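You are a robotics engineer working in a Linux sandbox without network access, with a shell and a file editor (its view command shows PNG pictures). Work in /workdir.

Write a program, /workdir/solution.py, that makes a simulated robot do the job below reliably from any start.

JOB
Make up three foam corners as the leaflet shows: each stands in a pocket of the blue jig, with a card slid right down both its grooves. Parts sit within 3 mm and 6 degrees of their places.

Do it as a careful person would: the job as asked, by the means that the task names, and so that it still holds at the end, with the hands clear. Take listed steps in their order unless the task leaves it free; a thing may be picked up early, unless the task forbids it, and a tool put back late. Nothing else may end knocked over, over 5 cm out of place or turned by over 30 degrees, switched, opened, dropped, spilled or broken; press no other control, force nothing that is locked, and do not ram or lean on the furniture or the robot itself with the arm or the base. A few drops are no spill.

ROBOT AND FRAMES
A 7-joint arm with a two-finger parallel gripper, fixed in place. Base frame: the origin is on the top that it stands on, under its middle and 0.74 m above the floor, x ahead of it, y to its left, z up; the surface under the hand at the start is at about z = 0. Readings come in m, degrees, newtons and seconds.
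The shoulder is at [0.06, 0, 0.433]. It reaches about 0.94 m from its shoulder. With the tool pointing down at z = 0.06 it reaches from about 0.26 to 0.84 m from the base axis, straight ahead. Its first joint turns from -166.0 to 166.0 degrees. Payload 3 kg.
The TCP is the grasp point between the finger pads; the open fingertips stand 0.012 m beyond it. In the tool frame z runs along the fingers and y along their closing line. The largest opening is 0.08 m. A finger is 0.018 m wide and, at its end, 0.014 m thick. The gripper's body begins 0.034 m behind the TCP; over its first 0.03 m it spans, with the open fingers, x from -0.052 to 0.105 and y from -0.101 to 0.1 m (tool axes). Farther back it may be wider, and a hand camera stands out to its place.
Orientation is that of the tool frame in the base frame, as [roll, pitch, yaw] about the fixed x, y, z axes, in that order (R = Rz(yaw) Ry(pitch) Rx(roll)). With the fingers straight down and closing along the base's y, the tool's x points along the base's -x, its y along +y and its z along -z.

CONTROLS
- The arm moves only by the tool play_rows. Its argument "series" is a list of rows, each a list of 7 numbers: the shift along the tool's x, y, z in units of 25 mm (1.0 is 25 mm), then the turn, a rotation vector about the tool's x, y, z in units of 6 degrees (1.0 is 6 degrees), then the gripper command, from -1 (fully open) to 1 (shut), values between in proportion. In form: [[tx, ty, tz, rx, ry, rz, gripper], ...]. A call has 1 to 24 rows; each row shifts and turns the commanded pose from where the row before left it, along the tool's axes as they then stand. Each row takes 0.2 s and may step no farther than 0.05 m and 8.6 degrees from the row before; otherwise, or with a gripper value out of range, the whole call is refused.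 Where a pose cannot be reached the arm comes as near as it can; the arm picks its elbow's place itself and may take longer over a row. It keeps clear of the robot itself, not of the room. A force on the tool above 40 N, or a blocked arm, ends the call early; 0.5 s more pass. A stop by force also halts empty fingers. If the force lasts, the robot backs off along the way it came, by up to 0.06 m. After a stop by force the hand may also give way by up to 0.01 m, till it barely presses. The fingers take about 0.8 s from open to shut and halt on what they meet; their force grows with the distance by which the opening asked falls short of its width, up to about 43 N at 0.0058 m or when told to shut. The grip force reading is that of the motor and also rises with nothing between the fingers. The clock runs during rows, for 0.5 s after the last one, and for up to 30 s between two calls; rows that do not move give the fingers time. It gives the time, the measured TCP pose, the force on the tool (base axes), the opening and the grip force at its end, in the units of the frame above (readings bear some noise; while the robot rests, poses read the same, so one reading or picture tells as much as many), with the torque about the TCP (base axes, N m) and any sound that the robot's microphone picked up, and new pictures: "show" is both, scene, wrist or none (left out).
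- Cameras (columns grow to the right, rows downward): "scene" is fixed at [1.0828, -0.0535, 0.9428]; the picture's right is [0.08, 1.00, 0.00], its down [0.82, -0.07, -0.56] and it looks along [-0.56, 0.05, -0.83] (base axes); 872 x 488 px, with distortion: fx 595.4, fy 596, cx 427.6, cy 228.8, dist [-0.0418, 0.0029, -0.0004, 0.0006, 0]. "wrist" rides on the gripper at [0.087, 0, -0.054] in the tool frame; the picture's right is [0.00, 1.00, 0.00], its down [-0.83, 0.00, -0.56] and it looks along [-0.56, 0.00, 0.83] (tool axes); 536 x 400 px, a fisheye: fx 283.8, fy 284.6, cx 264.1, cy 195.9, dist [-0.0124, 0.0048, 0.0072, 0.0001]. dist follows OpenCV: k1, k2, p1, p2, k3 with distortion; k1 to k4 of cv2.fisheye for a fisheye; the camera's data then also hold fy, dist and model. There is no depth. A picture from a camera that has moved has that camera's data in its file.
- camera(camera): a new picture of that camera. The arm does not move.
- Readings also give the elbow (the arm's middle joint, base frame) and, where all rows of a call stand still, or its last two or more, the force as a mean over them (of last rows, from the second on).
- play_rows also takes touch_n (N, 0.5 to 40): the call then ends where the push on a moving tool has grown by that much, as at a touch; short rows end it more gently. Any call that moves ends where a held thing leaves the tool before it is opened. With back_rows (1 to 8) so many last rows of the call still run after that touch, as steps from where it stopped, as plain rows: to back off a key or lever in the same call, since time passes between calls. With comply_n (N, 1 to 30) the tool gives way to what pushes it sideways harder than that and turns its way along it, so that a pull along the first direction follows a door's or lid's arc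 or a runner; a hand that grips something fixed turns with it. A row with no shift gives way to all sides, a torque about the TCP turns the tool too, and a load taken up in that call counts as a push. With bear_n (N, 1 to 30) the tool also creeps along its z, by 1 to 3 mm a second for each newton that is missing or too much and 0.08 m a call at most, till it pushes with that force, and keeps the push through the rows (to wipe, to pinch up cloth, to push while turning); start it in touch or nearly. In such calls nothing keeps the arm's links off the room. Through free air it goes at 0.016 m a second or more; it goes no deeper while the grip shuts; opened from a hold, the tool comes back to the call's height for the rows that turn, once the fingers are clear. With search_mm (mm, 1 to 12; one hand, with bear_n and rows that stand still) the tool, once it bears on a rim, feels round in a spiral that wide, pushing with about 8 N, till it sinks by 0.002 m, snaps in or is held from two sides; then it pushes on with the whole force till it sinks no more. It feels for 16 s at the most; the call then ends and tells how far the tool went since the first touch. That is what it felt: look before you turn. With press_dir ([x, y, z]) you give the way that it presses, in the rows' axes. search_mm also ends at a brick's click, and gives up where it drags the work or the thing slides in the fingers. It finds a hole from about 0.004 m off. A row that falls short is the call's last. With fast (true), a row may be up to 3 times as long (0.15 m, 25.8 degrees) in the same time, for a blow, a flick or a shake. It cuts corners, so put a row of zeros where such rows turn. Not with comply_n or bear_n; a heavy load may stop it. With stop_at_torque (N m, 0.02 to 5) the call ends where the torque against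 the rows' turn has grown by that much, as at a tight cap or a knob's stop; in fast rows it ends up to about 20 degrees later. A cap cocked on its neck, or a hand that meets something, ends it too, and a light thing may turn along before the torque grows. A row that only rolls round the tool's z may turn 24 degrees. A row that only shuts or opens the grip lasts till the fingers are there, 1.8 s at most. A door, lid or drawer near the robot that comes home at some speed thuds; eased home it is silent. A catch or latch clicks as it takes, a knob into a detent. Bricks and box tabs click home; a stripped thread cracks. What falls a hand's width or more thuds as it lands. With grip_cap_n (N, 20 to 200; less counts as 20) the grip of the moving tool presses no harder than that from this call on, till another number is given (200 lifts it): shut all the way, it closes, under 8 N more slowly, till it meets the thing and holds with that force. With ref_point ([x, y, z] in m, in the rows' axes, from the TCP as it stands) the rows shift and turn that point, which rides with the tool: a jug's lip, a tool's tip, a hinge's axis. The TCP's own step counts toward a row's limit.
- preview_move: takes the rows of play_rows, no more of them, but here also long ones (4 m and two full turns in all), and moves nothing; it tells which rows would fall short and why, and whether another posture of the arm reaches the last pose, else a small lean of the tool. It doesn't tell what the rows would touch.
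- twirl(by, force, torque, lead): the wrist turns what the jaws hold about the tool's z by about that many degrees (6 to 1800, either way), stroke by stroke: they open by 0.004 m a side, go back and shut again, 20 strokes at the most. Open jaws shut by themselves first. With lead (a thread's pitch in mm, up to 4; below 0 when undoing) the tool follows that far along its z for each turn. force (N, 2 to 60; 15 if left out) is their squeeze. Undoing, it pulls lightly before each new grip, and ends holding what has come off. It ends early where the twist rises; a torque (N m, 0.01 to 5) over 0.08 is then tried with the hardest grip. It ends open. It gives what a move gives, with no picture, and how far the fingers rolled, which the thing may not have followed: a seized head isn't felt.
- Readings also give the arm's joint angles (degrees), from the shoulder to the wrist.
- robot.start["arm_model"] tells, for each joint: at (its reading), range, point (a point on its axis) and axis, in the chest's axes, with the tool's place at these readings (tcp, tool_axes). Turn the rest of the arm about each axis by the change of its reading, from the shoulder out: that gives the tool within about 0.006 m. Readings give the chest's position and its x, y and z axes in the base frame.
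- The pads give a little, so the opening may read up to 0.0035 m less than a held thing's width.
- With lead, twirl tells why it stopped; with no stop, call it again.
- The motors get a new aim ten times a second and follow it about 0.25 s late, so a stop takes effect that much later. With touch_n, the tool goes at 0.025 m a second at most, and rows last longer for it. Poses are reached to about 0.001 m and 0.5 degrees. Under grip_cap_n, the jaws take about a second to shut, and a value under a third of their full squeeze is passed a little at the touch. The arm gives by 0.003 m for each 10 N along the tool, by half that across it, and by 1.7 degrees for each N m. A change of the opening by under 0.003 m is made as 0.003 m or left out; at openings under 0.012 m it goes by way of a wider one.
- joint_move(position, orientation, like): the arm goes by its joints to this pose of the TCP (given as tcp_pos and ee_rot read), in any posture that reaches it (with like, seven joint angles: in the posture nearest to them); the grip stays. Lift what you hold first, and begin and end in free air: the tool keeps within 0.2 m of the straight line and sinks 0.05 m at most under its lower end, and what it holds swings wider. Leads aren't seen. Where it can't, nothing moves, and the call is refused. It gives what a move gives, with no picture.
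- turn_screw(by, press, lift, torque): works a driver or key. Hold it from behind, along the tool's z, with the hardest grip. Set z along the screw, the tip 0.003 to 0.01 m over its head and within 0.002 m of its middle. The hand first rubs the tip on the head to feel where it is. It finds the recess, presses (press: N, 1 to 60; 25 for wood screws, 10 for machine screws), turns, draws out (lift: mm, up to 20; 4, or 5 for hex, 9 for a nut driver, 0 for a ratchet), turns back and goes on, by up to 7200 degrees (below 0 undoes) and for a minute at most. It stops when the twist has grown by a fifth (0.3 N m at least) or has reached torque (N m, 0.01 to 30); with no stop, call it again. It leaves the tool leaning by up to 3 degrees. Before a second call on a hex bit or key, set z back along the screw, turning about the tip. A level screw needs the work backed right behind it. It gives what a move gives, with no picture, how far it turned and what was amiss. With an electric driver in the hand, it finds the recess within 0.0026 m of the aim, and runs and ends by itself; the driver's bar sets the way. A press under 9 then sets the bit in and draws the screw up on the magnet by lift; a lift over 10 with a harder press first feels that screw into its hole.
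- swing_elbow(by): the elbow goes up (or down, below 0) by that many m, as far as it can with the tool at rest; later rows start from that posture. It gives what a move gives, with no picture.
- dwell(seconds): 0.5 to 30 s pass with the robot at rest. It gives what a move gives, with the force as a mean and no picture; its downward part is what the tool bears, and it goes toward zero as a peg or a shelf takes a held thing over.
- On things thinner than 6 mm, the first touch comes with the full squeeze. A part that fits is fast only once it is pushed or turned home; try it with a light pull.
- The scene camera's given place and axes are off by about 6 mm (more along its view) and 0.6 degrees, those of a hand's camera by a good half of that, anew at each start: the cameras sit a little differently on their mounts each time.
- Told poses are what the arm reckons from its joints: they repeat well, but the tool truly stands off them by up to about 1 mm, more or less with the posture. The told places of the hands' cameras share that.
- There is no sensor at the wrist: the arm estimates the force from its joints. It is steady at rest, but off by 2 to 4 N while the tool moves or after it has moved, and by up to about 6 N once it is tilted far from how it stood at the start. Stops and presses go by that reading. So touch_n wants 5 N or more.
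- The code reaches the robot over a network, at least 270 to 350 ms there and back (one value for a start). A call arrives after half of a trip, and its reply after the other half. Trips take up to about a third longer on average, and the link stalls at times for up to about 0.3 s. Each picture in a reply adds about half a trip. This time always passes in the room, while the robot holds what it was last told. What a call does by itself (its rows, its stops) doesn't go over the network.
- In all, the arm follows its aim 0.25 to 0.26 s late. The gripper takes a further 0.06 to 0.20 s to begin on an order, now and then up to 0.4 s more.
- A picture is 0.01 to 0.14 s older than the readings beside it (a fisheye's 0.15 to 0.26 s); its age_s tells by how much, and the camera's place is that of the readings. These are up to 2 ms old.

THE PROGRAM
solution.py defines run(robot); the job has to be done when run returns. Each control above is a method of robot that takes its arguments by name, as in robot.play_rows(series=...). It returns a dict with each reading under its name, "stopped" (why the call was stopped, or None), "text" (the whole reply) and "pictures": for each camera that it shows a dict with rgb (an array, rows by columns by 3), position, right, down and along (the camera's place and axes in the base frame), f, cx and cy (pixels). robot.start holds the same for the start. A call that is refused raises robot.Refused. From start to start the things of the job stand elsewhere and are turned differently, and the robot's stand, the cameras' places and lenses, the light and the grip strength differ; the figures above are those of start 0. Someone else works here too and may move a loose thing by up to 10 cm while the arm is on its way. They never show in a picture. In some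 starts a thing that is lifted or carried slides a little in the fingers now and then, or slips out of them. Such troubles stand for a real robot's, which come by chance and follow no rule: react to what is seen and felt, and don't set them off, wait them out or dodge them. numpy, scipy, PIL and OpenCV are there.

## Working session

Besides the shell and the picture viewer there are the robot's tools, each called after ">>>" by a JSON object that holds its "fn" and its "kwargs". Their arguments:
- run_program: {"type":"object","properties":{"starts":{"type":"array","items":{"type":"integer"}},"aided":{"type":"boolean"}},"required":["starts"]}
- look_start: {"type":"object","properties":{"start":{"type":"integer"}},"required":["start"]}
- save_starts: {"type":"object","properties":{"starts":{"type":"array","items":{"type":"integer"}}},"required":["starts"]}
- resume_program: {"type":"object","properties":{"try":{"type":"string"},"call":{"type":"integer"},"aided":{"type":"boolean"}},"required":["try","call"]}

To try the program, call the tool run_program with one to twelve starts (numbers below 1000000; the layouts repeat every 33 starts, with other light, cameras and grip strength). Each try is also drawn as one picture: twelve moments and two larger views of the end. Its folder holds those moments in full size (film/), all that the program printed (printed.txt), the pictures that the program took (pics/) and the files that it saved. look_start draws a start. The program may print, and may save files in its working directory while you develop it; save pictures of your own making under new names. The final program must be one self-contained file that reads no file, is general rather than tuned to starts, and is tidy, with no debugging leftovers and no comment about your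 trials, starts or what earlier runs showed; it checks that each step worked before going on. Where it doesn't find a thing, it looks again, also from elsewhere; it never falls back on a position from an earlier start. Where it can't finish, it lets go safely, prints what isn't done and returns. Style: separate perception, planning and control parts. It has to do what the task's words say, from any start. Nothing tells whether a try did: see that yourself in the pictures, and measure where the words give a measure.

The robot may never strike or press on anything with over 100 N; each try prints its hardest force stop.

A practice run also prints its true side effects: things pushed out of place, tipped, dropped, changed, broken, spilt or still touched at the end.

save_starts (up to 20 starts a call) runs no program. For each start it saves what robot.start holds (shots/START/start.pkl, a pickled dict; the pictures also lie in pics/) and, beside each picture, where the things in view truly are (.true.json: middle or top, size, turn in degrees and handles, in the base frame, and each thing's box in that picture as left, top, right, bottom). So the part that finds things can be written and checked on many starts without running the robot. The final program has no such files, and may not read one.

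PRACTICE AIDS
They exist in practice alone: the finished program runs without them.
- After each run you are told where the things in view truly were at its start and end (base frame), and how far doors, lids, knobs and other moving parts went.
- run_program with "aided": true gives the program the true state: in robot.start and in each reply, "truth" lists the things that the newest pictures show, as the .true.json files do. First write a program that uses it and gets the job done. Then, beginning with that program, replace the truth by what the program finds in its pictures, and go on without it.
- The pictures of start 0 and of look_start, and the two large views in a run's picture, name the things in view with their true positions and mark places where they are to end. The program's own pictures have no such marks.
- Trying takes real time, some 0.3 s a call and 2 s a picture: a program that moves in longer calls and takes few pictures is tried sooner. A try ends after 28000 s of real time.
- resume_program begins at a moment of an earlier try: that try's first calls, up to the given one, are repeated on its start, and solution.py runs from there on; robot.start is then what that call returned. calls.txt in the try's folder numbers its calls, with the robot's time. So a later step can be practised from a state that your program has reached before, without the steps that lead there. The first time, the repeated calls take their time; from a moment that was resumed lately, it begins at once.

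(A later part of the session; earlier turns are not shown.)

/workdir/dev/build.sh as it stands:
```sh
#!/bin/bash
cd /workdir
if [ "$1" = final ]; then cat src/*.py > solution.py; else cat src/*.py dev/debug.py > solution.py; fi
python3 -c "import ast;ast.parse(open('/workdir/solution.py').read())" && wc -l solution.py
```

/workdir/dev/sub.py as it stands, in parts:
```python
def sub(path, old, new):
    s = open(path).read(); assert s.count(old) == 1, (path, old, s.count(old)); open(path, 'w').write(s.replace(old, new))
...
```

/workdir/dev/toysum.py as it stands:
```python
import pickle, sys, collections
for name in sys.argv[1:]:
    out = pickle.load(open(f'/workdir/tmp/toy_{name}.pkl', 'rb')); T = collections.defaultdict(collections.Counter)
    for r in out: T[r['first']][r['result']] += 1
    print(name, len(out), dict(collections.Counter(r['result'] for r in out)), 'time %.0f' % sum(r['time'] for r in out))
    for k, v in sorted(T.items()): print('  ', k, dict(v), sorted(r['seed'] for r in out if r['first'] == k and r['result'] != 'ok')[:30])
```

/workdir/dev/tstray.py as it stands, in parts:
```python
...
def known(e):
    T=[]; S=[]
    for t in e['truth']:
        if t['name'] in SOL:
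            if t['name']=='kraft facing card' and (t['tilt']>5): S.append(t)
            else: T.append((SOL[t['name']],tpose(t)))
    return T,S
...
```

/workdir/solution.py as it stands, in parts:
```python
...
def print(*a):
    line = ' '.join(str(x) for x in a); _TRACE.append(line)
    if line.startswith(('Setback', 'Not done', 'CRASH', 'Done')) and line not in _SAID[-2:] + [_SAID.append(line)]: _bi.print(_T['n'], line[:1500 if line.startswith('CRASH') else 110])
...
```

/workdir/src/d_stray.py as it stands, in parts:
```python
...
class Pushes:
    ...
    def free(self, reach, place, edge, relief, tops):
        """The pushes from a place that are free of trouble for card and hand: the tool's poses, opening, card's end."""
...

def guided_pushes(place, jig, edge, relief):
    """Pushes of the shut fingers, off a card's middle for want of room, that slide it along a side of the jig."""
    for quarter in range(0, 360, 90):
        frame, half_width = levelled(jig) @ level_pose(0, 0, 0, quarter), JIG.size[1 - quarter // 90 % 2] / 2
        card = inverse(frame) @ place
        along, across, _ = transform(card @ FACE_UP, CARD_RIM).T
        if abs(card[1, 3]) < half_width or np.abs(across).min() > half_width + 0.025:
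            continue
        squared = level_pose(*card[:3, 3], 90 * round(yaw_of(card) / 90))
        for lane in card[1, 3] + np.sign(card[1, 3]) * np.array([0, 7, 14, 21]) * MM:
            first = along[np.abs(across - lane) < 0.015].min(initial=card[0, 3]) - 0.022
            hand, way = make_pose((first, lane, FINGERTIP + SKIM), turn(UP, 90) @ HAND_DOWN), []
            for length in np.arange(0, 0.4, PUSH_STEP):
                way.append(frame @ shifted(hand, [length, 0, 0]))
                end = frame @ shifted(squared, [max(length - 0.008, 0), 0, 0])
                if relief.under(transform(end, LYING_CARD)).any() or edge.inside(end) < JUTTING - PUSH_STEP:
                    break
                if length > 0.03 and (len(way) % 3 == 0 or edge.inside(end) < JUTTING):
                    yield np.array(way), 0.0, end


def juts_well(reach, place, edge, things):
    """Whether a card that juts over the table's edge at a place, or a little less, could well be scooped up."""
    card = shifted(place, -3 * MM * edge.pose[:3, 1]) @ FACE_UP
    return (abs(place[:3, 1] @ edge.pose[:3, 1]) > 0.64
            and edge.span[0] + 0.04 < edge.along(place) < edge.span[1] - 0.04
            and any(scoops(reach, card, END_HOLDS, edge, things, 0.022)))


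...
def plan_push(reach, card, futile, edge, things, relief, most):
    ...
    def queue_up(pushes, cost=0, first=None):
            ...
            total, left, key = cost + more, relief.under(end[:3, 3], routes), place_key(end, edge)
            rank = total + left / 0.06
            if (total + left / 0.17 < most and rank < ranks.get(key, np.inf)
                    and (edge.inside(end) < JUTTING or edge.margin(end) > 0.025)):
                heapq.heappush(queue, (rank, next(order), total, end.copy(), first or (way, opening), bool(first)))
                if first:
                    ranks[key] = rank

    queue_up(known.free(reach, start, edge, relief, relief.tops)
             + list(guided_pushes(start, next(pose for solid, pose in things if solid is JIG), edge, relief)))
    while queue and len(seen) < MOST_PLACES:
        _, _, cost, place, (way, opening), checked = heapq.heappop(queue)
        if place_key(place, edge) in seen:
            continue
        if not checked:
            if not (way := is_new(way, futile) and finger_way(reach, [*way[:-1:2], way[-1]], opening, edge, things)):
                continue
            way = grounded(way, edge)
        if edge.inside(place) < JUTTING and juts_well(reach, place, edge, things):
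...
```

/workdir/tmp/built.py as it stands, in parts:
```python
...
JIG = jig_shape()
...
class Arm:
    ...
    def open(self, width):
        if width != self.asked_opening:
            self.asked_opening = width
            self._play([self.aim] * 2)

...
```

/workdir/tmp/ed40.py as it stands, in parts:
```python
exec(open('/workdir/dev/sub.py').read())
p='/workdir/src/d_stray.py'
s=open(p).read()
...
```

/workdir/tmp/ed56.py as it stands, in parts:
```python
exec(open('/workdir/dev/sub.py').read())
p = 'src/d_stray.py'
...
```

```bash
cd /workdir; dev/build.sh; cat dev/inject_pocket.py; cat dev/inject.py; cat dev/debug.py | head -80
```

```text
3160 solution.py


# ---- experiment: let cards fall over the empty pockets, one at a time
import zlib as _zl
_fw = Job.face_wall
_X = dict(n=0, rng=None, most=3)
def _fw2(s, pocket, groove):
    w = s.world
    if _X['n'] >= _X['most'] or w.astray(CARD) or pocket > 0 or groove > 0:
        return _fw(s, pocket, groove)
    _X['n'] += 1; rng = _X['rng']
    s.pick_card()
    p = int(rng.integers(1, 3)); g = int(rng.integers(2))
    way = max((GROOVES[g], GROOVES[g] @ HALF_TURN), key=lambda pose: s.reach.roll_spare(s.tool_for(w.seat(p) @ pose)))
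    spot = w.seat(p) @ level_pose(*rng.uniform(-0.035, 0.035, 2), 0, rng.uniform(-25, 25)) @ way
    spot[:2, 3] = (w.seat(p) @ level_pose(*rng.uniform(-0.035, 0.035, 2), 0))[:2, 3]
    tool = at_height(s.tool_for(spot), CARRY_HEIGHT)
    s.arm.travel(tool, CARRY_HEIGHT)
    s.arm.asked_opening = 10 * MM
    d = rng.normal(0, 1, 3) * [0.006, 0.006, 0]
    s.arm._play([shifted(s.arm.aim, d * k) for k in (1, 2, 3)])
    s.arm.pinch(CARD_SQUEEZE)
    print('Done INJECTED', _X['n'], 'pocket', p)
    raise Trouble('the held thing left the tool (injected)')
Job.face_wall = _fw2
_rs = Job.restock
def _restock(s):
    n = len(s.world.stocked); _rs(s)
    print('Done restock', len(s.world.stocked) > n)
Job.restock = _restock
SETBACKS = 9
_run2 = run
def run(robot):
    _X['rng'] = np.random.default_rng(_zl.crc32(robot.start['pictures']['scene']['rgb'].tobytes())); _run2(robot)


# ---- fault injection: let go of what is carried
import zlib as _zl
_INJ = dict(kind='card', which=(1, 3, 5), rows=(1, 34))
class _Faulty:
    def __init__(s, r):
        s.r = r; s.start = r.start; s.Refused = r.Refused; s.count = 0; s.left = None
        s.rng = np.random.default_rng(_zl.crc32(r.start['pictures']['scene']['rgb'].tobytes()))
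    def __getattr__(s, name): return getattr(s.r, name)
    def arm_(s):
        s.count += 1
        if s.count in _INJ['which']: s.left = int(s.rng.integers(*_INJ['rows']))
    def play_rows(s, series, **kw):
        if s.left is not None and series[0][6] < 0.99: s.left = None
        if s.left is None or 'show' in kw or 'touch_n' in kw: return s.r.play_rows(series=series, **kw)
        if s.left >= len(series): s.left -= len(series); return s.r.play_rows(series=series, **kw)
        k = s.left; s.left = None
        g = 0.75 if _INJ['kind'] == 'card' else -0.4
        rows = [list(r) for r in series[:k]] + [list(r[:6]) + [g] for r in series[k:k + 3]]
        rows = rows[:21] + [[0] * 6 + [g]] * 3
        s.r.play_rows(series=rows, **kw)
        rep = dict(s.r.play_rows(series=[[0] * 6 + [1.0]] * 2)); rep['stopped'] = 'the held thing left the tool (injected)'
        return rep
_F = [None]
_draw = Job.draw_card
def _draw2(s, slot):
    if _INJ['kind'] == 'card' and not _F[0].retrying: _F[0].arm_()
    _F[0].retrying = False
    _draw(s, slot)
Job.draw_card = _draw2
_rs = Job.restock
def _restock(s):
    n = len(s.world.stocked); _rs(s); _F[0].retrying = len(s.world.stocked) > n
    print('Done restock', _F[0].retrying)
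Job.restock = _restock
_gc = Job.grip_corner
def _gc2(s, *a):
    out = _gc(s, *a)
    if _INJ['kind'] == 'foam': _F[0].arm_()
    return out
Job.grip_corner = _gc2
_run2 = run
def run(robot):
    _F[0] = _Faulty(robot); _F[0].retrying = False; _run2(_F[0])


# ---- development tracing
import pickle as _pk, time as _tm, traceback as _tb, sys as _sys
np.set_printoptions(precision=1, suppress=True, linewidth=200)
import builtins as _bi
_TRACE = []; _SAID = []
def print(*a):
    line = ' '.join(str(x) for x in a); _TRACE.append(line)
    if line.startswith(('Setback', 'Not done', 'CRASH', 'Done')) and line not in _SAID[-2:] + [_SAID.append(line)]: _bi.print(_T['n'], line[:1500 if line.startswith('CRASH') else 110])
_LOG = []; _T = {'truth': None, 'n': 0, 'time': 0}
_NAMES = {id(JIG): 'corner jig', id(FOAM): 'grooved foam corner', id(STAND): 'card stand', id(CARD): 'kraft facing card'}
def _pp(p): return '(%.1f %.1f %.1f y%.1f t%.1f)' % (*(p[:3, 3] * 1e3), yaw_of(p), angle_between(p[:3, 2], UP))
def _vs(solid, pose):
    ts = [t for t in (_T['truth'] or []) if t['name'] == _NAMES.get(id(solid))]
    if not ts: return ''
    c = transform(pose, solid.middle); t = min(ts, key=lambda t: np.linalg.norm(c - t['centre']))
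    return ' err %s %.1f' % ((c - t['centre']) * 1e3, (yaw_of(pose) - t['yaw'] + 90) % 180 - 90)
class _Robot:
    def __init__(s, r): s.r = r; s.start = r.start; s.Refused = r.Refused
    def __getattr__(s, name):
        def call(**kw):
            rep = getattr(s.r, name)(**kw); _T['n'] += 1; _T['time'] = rep.get('time', _T['time'])
            if rep.get('truth'): _T['truth'] = rep['truth']
            f = _sys._getframe(1); who = []
            while f and len(who) < 4:
                if not f.f_code.co_name.startswith(('_', '<')): who.append(f.f_code.co_name)
                f = f.f_back
            if 'tcp_pos' in rep:
                extra = [l for l in rep['text'].split('\n') if not l.startswith(('time','tcp_pos','ee_rot','ft_f','torque','gripper_w','grasp_f','joint','elbow','chest','stopped','mean force'))]
                print('%d %.0fs %s n%d p%s r%s w%.1f F%s q%s %s %s' % (_T['n'], rep['time'], '<'.join(who[:3]), len(kw.get('series', [])), np.array(rep['tcp_pos']) * 1e3, rep['ee_rot'], rep['gripper_width'] * 1e3,
                      rep['ft_force'], np.round(rep['joint angles']).astype(int), 'STOP ' + rep['stopped'][:150] if rep['stopped'] else '', ' | '.join(e[:120] for e in extra if e and 'pics/' not in e and 'picture' not in e)))
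            else: print(_T['n'], name, rep['text'][:300])
            return rep
        return call
def _wrap_view(name):
    old = getattr(Eyes, name)
    def new(s):
        v = old(s); v.index = len(_LOG)
        _LOG.append(dict(cam=name, name=_sys._getframe(1).f_code.co_name, pic=s.arm.reply['pictures'][name], cast=v.cast, told=v.told, error=(inverse(v.told) @ v.pose) if v.calibrated else None, tool=v.tool, opening=s.arm.opening, truth=_T['truth'], call=_T['n'], fits=[]))
        print('   VIEW', v.index, name); return v
    setattr(Eyes, name, new)
_wrap_view('wrist'); _wrap_view('scene')
_locate, _find, _fhc, _cal, _pg = locate, find_things, fit_held_card, Eyes.calibrate, plan_grasp
_depth = [0]
def _keep(view, solid, pose, merit, guess=None, others=()):
    if hasattr(view, 'index'): _LOG[view.index]['fits'].append(dict(name=_NAMES.get(id(solid)), pose=pose, merit=merit, guess=guess, others=[(_NAMES.get(id(s)), p) for s, p in others]))
def locate(view, solid, guess, doubt, others=(), *a, **k):
    pose, merit = _locate(view, solid, guess, doubt, others, *a, **k)
    if not _depth[0]:
        st = step_between(guess, pose); _keep(view, solid, pose, merit, guess, others)
        print('   locate', _NAMES.get(id(solid)), _pp(pose), 'merit %.2f' % merit, 'moved', st[:3] * 1e3, st[3:], _vs(solid, pose))
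    return pose, merit
def find_things(view, kind, *a, **k):
    _depth[0] += 1; t = _tm.time(); out = _find(view, kind, *a, **k); _depth[0] -= 1
    for p, m in out[:4 if kind is FOAMS else 2]:
        if m > 0.3: print('   find', _NAMES.get(id(kind.solid)), _pp(p), 'merit %.2f' % m, _vs(kind.solid, p), '%.1fs' % (_tm.time() - t)); _keep(view, kind.solid, p, m)
    return out
def fit_held_card(view, card, *a, **k):
    out = _fhc(view, card, *a, **k)
    if out is None: print('   held card None', _vs(CARD, card)); _keep(view, CARD, card, 0, card)
    else: st = step_between(card, out); print('   held card moved', st[:3] * 1e3, st[3:], _vs(CARD, out)); _keep(view, CARD, out, 1, card)
    return out
def _calibrate(s, *a):
    jig = _cal(s, *a); st = step_between(np.eye(4), s.mount_error)
    print('   calibrated', st[:3] * 1e3, np.round(st[3:], 2).tolist(), _pp(jig), _vs(JIG, jig)); return jig
Eyes.calibrate = _calibrate
def plan_grasp(reach, foam, *a, **k):
    out = _pg(reach, foam, *a, **k); print('   grasp', out and (out.wall, round(out.cost), out.skew, 'spare %.1f' % (reach.spare(foam @ out.tool) * 1e3))); return out
_insp = Scout.inspect
def _inspect(s, pocket):
    o, p = _insp(s, pocket); print('   OFFSET', pocket, o[:3] * 1e3, o[3:], {g: round(float(v) * 1e3) for g, v in p.items()}); return o, p
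Scout.inspect = _inspect
_ins = Job.insist
def _insist(s, step, *a):
    def logged(*a):
        try: return step(*a)
        except Trouble as t:
            if 'left the tool' in str(t) or 'hold nothing' in str(t) or 'slipped' in str(t):
                at = s.arm.tool; print('Setback DROP', 'foam' if s.held is FOAM else 'card', (at[:3, 3] * 1e3).round())
```

>>> {"fn": "run_program", "kwargs": {"starts": [12,111], "aided": true}}

```text
start 12: the program ran to its end; ended at 809 s after 393 calls; force stops 0; side effects: none; picture: runs/072_start12/film.png
truly, at the start (base frame, m): corner jig middle [0.427, 0.342, 0.015], turned 104.0 degrees; grooved foam corner middle [0.893, 0.227, 0.056], turned -156.0 degrees; kraft facing card middle [0.217, 0.394, 0.047], turned 180.0 degrees; kraft facing card middle [0.217, 0.335, 0.047], turned 180.0 degrees; grooved foam corner middle [0.726, 0.312, 0.056], turned 69.0 degrees; kraft facing card middle [0.217, 0.284, 0.047], turned 180.0 degrees; kraft facing card middle [0.133, 0.39, 0.047], turned 180.0 degrees; grooved foam corner middle [0.816, 0.487, 0.053], turned 99.0 degrees; kraft facing card middle [0.133, 0.335, 0.047], turned 180.0 degrees; kraft facing card middle [0.133, 0.28, 0.047], turned 180.0 degrees; corner leaflet middle [0.457, 0.009, 0.133], turned -175.0 degrees
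truly, at the end (base frame, m): corner jig middle [0.427, 0.342, 0.015], turned 104.0 degrees; grooved foam corner middle [0.43, 0.346, 0.064], turned 104.0 degrees; kraft facing card middle [0.43, 0.242, 0.073], turned 104.0 degrees; kraft facing card middle [0.405, 0.351, 0.073], turned 104.0 degrees; grooved foam corner middle [0.456, 0.237, 0.064], turned 104.0 degrees; kraft facing card middle [0.377, 0.46, 0.073], turned 103.0 degrees; kraft facing card middle [0.473, 0.216, 0.073], turned 14.0 degrees; grooved foam corner middle [0.403, 0.456, 0.064], turned 104.0 degrees; kraft facing card middle [0.447, 0.326, 0.073], turned 14.0 degrees; kraft facing card middle [0.419, 0.436, 0.073], turned 13.0 degrees; card stand middle [0.176, 0.337, 0.012], turned 180.0 degrees
115 Setback DROP foam [892. 188. 142.]
115 Setback: stopped in row 6: the held thing left the tool; the commanded pose is now the measured one.
124 Done foam v3/28 0.84 [875. 220.  56.] t0 n90 [([816, 487, 53], 4)]
154 Setback DROP foam [554. 305. 148.]
154 Setback: stopped in row 11: the held thing left the tool; the commanded pose is now the measured one.
163 Done foam v3/38 0.81 [555. 338.  50.] t0 n90 [([816, 487, 53], 4)]
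293 Setback: the card has slid in the fingers.
393 Done: three corners are made up.

start 111: the program ran to its end; ended at 657 s after 315 calls; force stops 0; side effects: none; picture: runs/072_start111/film.png
truly, at the start (base frame, m): corner jig middle [0.427, 0.342, 0.015], turned 104.0 degrees; grooved foam corner middle [0.893, 0.227, 0.056], turned -156.0 degrees; kraft facing card middle [0.217, 0.394, 0.047], turned 180.0 degrees; kraft facing card middle [0.217, 0.335, 0.047], turned 180.0 degrees; grooved foam corner middle [0.726, 0.312, 0.056], turned 69.0 degrees; kraft facing card middle [0.217, 0.284, 0.047], turned 180.0 degrees; kraft facing card middle [0.133, 0.39, 0.047], turned 180.0 degrees; grooved foam corner middle [0.816, 0.487, 0.053], turned 99.0 degrees; kraft facing card middle [0.133, 0.335, 0.047], turned 180.0 degrees; kraft facing card middle [0.133, 0.28, 0.047], turned 180.0 degrees; corner leaflet middle [0.457, 0.009, 0.133], turned -175.0 degrees; corner board middle [0.793, 0.325, 0.003], turned -178.0 degrees
truly, at the end (base frame, m): corner jig middle [0.427, 0.342, 0.015], turned 104.0 degrees; grooved foam corner middle [0.43, 0.346, 0.064], turned 104.0 degrees; kraft facing card middle [0.43, 0.24, 0.073], turned 104.0 degrees; kraft facing card middle [0.405, 0.35, 0.073], turned 104.0 degrees; grooved foam corner middle [0.456, 0.236, 0.064], turned 104.0 degrees; kraft facing card middle [0.378, 0.46, 0.073], turned 104.0 degrees; kraft facing card middle [0.472, 0.216, 0.073], turned 14.0 degrees; grooved foam corner middle [0.403, 0.455, 0.064], turned 104.0 degrees; kraft facing card middle [0.447, 0.325, 0.073], turned 14.0 degrees; kraft facing card middle [0.419, 0.435, 0.073], turned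 14.0 degrees; card stand middle [0.176, 0.338, 0.012], turned -180.0 degrees; corner leaflet middle [0.457, 0.009, 0.133], turned -175.0 degrees
315 Done: three corners are made up.
```

```bash
cd /workdir; for i in $(seq 57); do pgrep -f toyrun >/dev/null || break; sleep 10; done; ls -la tmp/toy_l.pkl tmp/toy_m.pkl; cat tmp/l.out
```

```text
-rw-r--r-- 1 agent agent 1287798 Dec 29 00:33 tmp/toy_l.pkl
-rw-r--r-- 1 agent agent  290786 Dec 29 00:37 tmp/toy_m.pkl
```

```bash
cd /workdir; for i in $(seq 57); do pgrep -f toyrun >/dev/null || break; sleep 10; done; python3 dev/toysum.py l m
```

```text
l 96 {'ok': 89, 'stuck': 7} time 2121
   foam {'ok': 1} []
   foam+card {'ok': 1} []
   foam+jig {'ok': 26, 'stuck': 2} [337, 507]
   jig {'ok': 53, 'stuck': 5} [162, 197, 219, 392, 474]
   jig+stand {'ok': 6} []
   jig+stand+card {'ok': 2} []
m 60 {'ok': 56, 'stuck': 4} time 1563
   foam {'ok': 1} []
   foam+jig {'ok': 19, 'stuck': 1} [337]
   jig {'ok': 34, 'stuck': 3} [197, 258, 271]
   jig+stand {'ok': 2} []
```

```bash
cd /workdir; for i in $(seq 57); do pgrep -f toyrun >/dev/null || break; sleep 10; done; python3 dev/toysum.py l m
```

```text
l 96 {'ok': 89, 'stuck': 7} time 2121
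   foam {'ok': 1} []
   foam+card {'ok': 1} []
   foam+jig {'ok': 26, 'stuck': 2} [337, 507]
   jig {'ok': 53, 'stuck': 5} [162, 197, 219, 392, 474]
   jig+stand {'ok': 6} []
   jig+stand+card {'ok': 2} []
m 96 {'ok': 90, 'stuck': 6} time 2307
   foam {'ok': 1} []
   foam+card {'ok': 1} []
   foam+jig {'ok': 27, 'stuck': 1} [337]
   jig {'ok': 53, 'stuck': 5} [197, 258, 271, 392, 474]
   jig+stand {'ok': 6} []
   jig+stand+card {'ok': 2} []
```

```bash
cd /workdir; cat dev/sub.py; cp -r src tmp/src_ctx18a; cat > tmp/ed57.py <<'EOF'
exec(open('/workdir/dev/sub.py').read())
import re
p='/workdir/src/d_stray.py'; s=open(p).read()
a=s.index('def guided_pushes'); b=s.index('def juts_well')
s=s[:a]+s[b:]
old='''    queue_up(known.free(reach, start, edge, relief, relief.tops)
             + list(guided_pushes(start, next(pose for solid, pose in things if solid is JIG), edge, relief)))
'''
assert old in s
s=s.replace(old,'''    queue_up(known.free(reach, start, edge, relief, relief.tops))
''')
open(p,'w').write(s)
EOF
python3 tmp/ed57.py; python3 dev/lint.py; grep -n "guided" -r src dev/*.py | head
```

```text
def sub(path, old, new):
    s = open(path).read(); assert s.count(old) == 1, (path, old, s.count(old)); open(path, 'w').write(s.replace(old, new))
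def between(path, start, end, new):
    s = open(path).read(); a = s.index(start); b = s.index(end, a); open(path, 'w').write(s[:a] + new + s[b:])
UNUSED ['run']
DUP set()
NODOC ['merits', 'merits', 'queue_up', 'line_up', 'line_up']
TIGHT 41 turn(axis, degrees):
TIGHT 308 placed(pose, parts):
TIGHT 364 ramp(values, low, hi
TIGHT 658 Kind:
TIGHT 769 table_outline(view):
3026 lines
```

```bash
cd /workdir; cat src/c_stray.py
```

```text
# ---- Parts that have fallen, and the leaflet -----------------------------------------

CARD_FACE = np.array(list(itertools.product(np.linspace(-22, 22, 7), [0], np.linspace(-37.5, 37.5, 11)))) * MM
FOAM_FRAME = 0.96 * (FOAM.edge_points - FOAM.middle)[np.abs(FOAM.edge_points[:, :2]).max(axis=1) > 44 * MM][::5]

# The ways in which a corner can come to rest, and the turns after which it looks much as before.
FOAM_STANCES = [np.eye(3), turn(APEX, 180), *(turn(np.cross(way, UP), 90) for way in (APEX, *WALL_WAYS))]
FOAM_LOOKALIKES = [*(turn_about(FOAM.middle, way, 180) for way in (APEX, *WALL_WAYS)),
                   *(turn_about(FOAM.middle, UP, angle) for angle in (90, -90)),
                   *(turn_about(APEX_FOOT, unit(UP + WALL_WAYS.sum(axis=0)), angle) for angle in (120, -120))]


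def stray_evidence(view, solid, things):
    """A map: 1 where a card's or corner's colour shows that no known one explains, 0 where one could hide, else -1.

    The floor is as pale as foam, so it tells nothing of a corner.
    """
    def covered(parts):
        cover = np.zeros(view.image.shape[:2], np.uint8)
        for part, pose in parts:
            pixels = view.project(transform(pose, part.edge_points))
            cv2.fillConvexPoly(cover, cv2.convexHull(np.round(pixels).astype(np.int32)), 1)
        return cv2.dilate(cover, np.ones((5, 5), np.uint8)) > 0

    colour = view.colour("kraft" if solid is CARD else "pale")
    colour = cv2.morphologyEx(colour, cv2.MORPH_OPEN, np.ones((5, 5), np.uint8))
    hiding = view.hand + tall(things)
    hidden, alike = covered(hiding), covered([thing for thing in hiding if (thing[0] is CARD) == (solid is CARD)])
    evidence = np.where(hidden, colour, 2 * colour - 1) * ~alike
    if solid is FOAM and len(outline := table_outline(view)):
        evidence *= cv2.fillPoly(np.zeros(evidence.shape, np.uint8), [np.int32(view.project(outline))], 1)
    return cv2.GaussianBlur(np.float32(evidence), (0, 0), 1.5)


def stray_hints(views, maps, area, size, count=3):
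    """Places within an area where the views agree on evidence of a thing of some size, the likeliest first."""
    cell = 6 * MM
    grid = np.stack(np.meshgrid(*(np.arange(*span, cell) for span in [*area.T, (MM, 0.14)]), indexing="ij"), axis=-1)
    votes = 0
    for view, evidence in zip(views, maps):
        vote = evidence_at(view, evidence, grid.reshape(len(grid), -1, 3))
        votes = votes + np.minimum(vote, 3 * vote).reshape(grid.shape[:3])
    mass, hints = gaussian_filter(np.maximum(votes - len(views) / 3, 0), size / 4 / cell, mode="constant"), []
    mass *= np.exp(-(np.linalg.norm(grid[..., :2] - area.mean(axis=0), axis=-1) / 0.2) ** 2)
    while len(hints) < count and mass.max() > 0.01:
        hints.append(grid[np.unravel_index(mass.argmax(), mass.shape)])
        mass[np.linalg.norm((grid - hints[-1])[..., :2], axis=-1) < size] = 0
    return hints


def breed(merits, mean, scatter, spread, tribes):
    """Rows of figures that have the most merit, bred from random ones round a mean; the best first."""
    chance, brood = np.random.default_rng(0), 40
    rows = mean + scatter * chance.uniform(-1, 1, (4000, len(mean)))
    best = np.argsort(-merits(rows))[:3 * tribes:3]
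    for scale in np.geomspace(1, 0.04, 22):
        changes = chance.normal(0, scale, (tribes, brood, len(mean))) * spread
        changes[:, 0] = 0
        rows = (rows[best, None] + changes).reshape(-1, len(mean))
        scores = merits(rows)
        best = scores.reshape(tribes, brood).argmax(axis=1) + brood * np.arange(tribes)
    return rows[best[np.argsort(-scores[best])]]


def distinct(poses):
    return [pose for i, pose in enumerate(poses) if all(apart(pose, other)[1] > 5 for other in poses[:i])]


def evidence_at(view, evidence, points):
    pixels = view.project(points)
    return view.sample(evidence, pixels) * view.frames(pixels)


def stray_guesses(views, maps, solid, hint, tribes, stance=None):
    """Poses near a hint, turned anyhow or lying in a stance, that cover the most evidence; the best first."""
    def merits(rows):
        middles, axes = rows[:, :3], Rotation.from_rotvec(rows[:, 3:], degrees=True).as_matrix() @ lying[:3, :3]
        points = middles[:, None] + (CARD_FACE if solid is CARD else FOAM_FRAME) @ axes.transpose(0, 2, 1)
        total = 10 * np.minimum(points[..., 2].min(axis=1), 0)
        for view, evidence in zip(views, maps):
            weight = 1.0
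            if solid is CARD:
                weight = np.abs(np.sum(unit(view.eye - middles) * axes[..., 1], axis=1))
                weight *= (np.linalg.norm(view.eye - hint) / np.linalg.norm(view.eye - middles, axis=1)) ** 2
            total += weight * evidence_at(view, evidence, points).mean(axis=1)
        return total

    lying = make_pose(axes=np.eye(3) if stance is None else stance) @ make_pose(-solid.middle)
    if stance is None:
        rows = breed(merits, np.r_[hint, 0, 0, 0], doubts(15, 15, 160, 160), doubts(8, 8, 22, 22), tribes)
    else:
        mean = np.r_[hint[:2], 4 * MM - lowest(solid, lying), 0, 0, 0]
        rows = breed(merits, mean, doubts(40, 3, 0, 180), doubts(8, 0, 0, 22), tribes)
    return distinct([step_pose(row) @ lying for row in rows])


def fit_stray(views, solid, guess, things):
    """A thing's pose near a guess, its likeness there, and the weight of the edges that bear it out."""
    spans = (8, 6, 4, 3, 2) if solid is FOAM else (4, 3, 2, 2)
    pose = fit_edges(views, solid, guess, doubts(5, 5, 6, 6), things, spans)[0]
    edges, counts = np.array([edge_support(view, solid, pose, things) for view in views]).T
    colours, areas = np.array([colour_support(view, solid, pose, things) for view in views]).T
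    merit = edges @ counts / (counts.sum() + 10) * ramp(colours @ areas / (areas.sum() + 10), 0.3, 0.7)
    return pose, merit, (merit - 0.5) * (counts.sum() if merit > 0.5 else 1)


def find_stray(views, solid, area, things, expected):
    """The pose and the likeness of a card or corner that lies anyhow within an area and is none of the known things.

    A card that some views show edge-on gives no hint, so the search ends at the point where it is expected.
    """
    maps, fits = [stray_evidence(view, solid, things) for view in views], [(None, 0.0, -1.0)]
    size, tribes = (0.09, 30) if solid is FOAM else (0.06, 12)
    stances, lookalikes = (FOAM_STANCES, FOAM_LOOKALIKES) if solid is FOAM else ([], [])
    for hint in stray_hints(views, maps, area, size) + [expected] * (solid is CARD):
        guesses = stray_guesses(views, maps, solid, hint, tribes)[:tribes // 3]
        guesses += [guess for stance in stances for guess in stray_guesses(views, maps, solid, hint, 6, stance)[:3]]
        near = [fit_stray(views, solid, guess, things) for guess in guesses]
        best = max(near, key=lambda fit: fit[2])[0]
        near += [fit_stray(views, solid, best @ change, things) for change in lookalikes]
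        fits += [fit for fit in near if lowest(solid, fit[0]) > -8 * MM]
        if max(fit[1] for fit in fits) > 0.72:
            break
    return max(fits, key=lambda fit: fit[2])[:2]


def find_leaflet(view, jig):
    """The pose and the likeness of the leaflet, which leans back near the jig and faces it."""
    def merits(rows):
        axes = Rotation.from_rotvec(rows[:, 2:] * UP, degrees=True).as_matrix() @ LEAFLET_LEAN
        feet = rows[:, None] * [1, 1, 0]
        inside, outside = (feet + points @ axes.transpose(0, 2, 1) for points in rims)
        within, beyond = (evidence_at(view, evidence, points).mean(axis=1) for points in (inside, outside))
        on_table = evidence_at(view, view.colour("table"), outside[:, rims[1][:, 2] < 0]).mean(axis=1)
        facing = np.einsum("ni,ni->n", axes[..., 1], unit(feet[:, 0] - jig[:3, 3])) > 0.5
        return facing * (2 * within - beyond + on_table)

    face = LEAFLET.edge_points[LEAFLET.edge_points[:, 1] == 0][::5]
    rims = [LEAFLET.middle + (face - LEAFLET.middle) * scale for scale in (0.9, 1.1)]
    evidence = cv2.GaussianBlur(2 * view.colour("pale") - 1, (0, 0), 2.5)
    rows = breed(merits, np.r_[jig[:2, 3], 0], [0.5, 0.5, 180], [0.04, 0.04, 12], 60)
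    guesses = distinct([level_pose(x, y, 0, yaw) @ make_pose(axes=LEAFLET_LEAN) for x, y, yaw in rows])
    fits = [locate(view, LEAFLET, guess, doubts(12, 12, 1, 2), (), slide_ranges(18, 5, 3)) for guess in guesses[:6]]
    return max(fits, key=lambda fit: fit[1])
```

```bash
cd /workdir; dev/build.sh final; cp solution.py tmp/final_073.py; python3 -c "
import solution, inspect; print(solution.run)"; awk 'length > 120' solution.py | wc -l; grep -n -i -E "start [0-9]|trial|debug|earlier run|open\(['\"]|pickle|import os" solution.py
```

```text
3026 solution.py
<function run at 0x7fb2ff2c8180>
0
```

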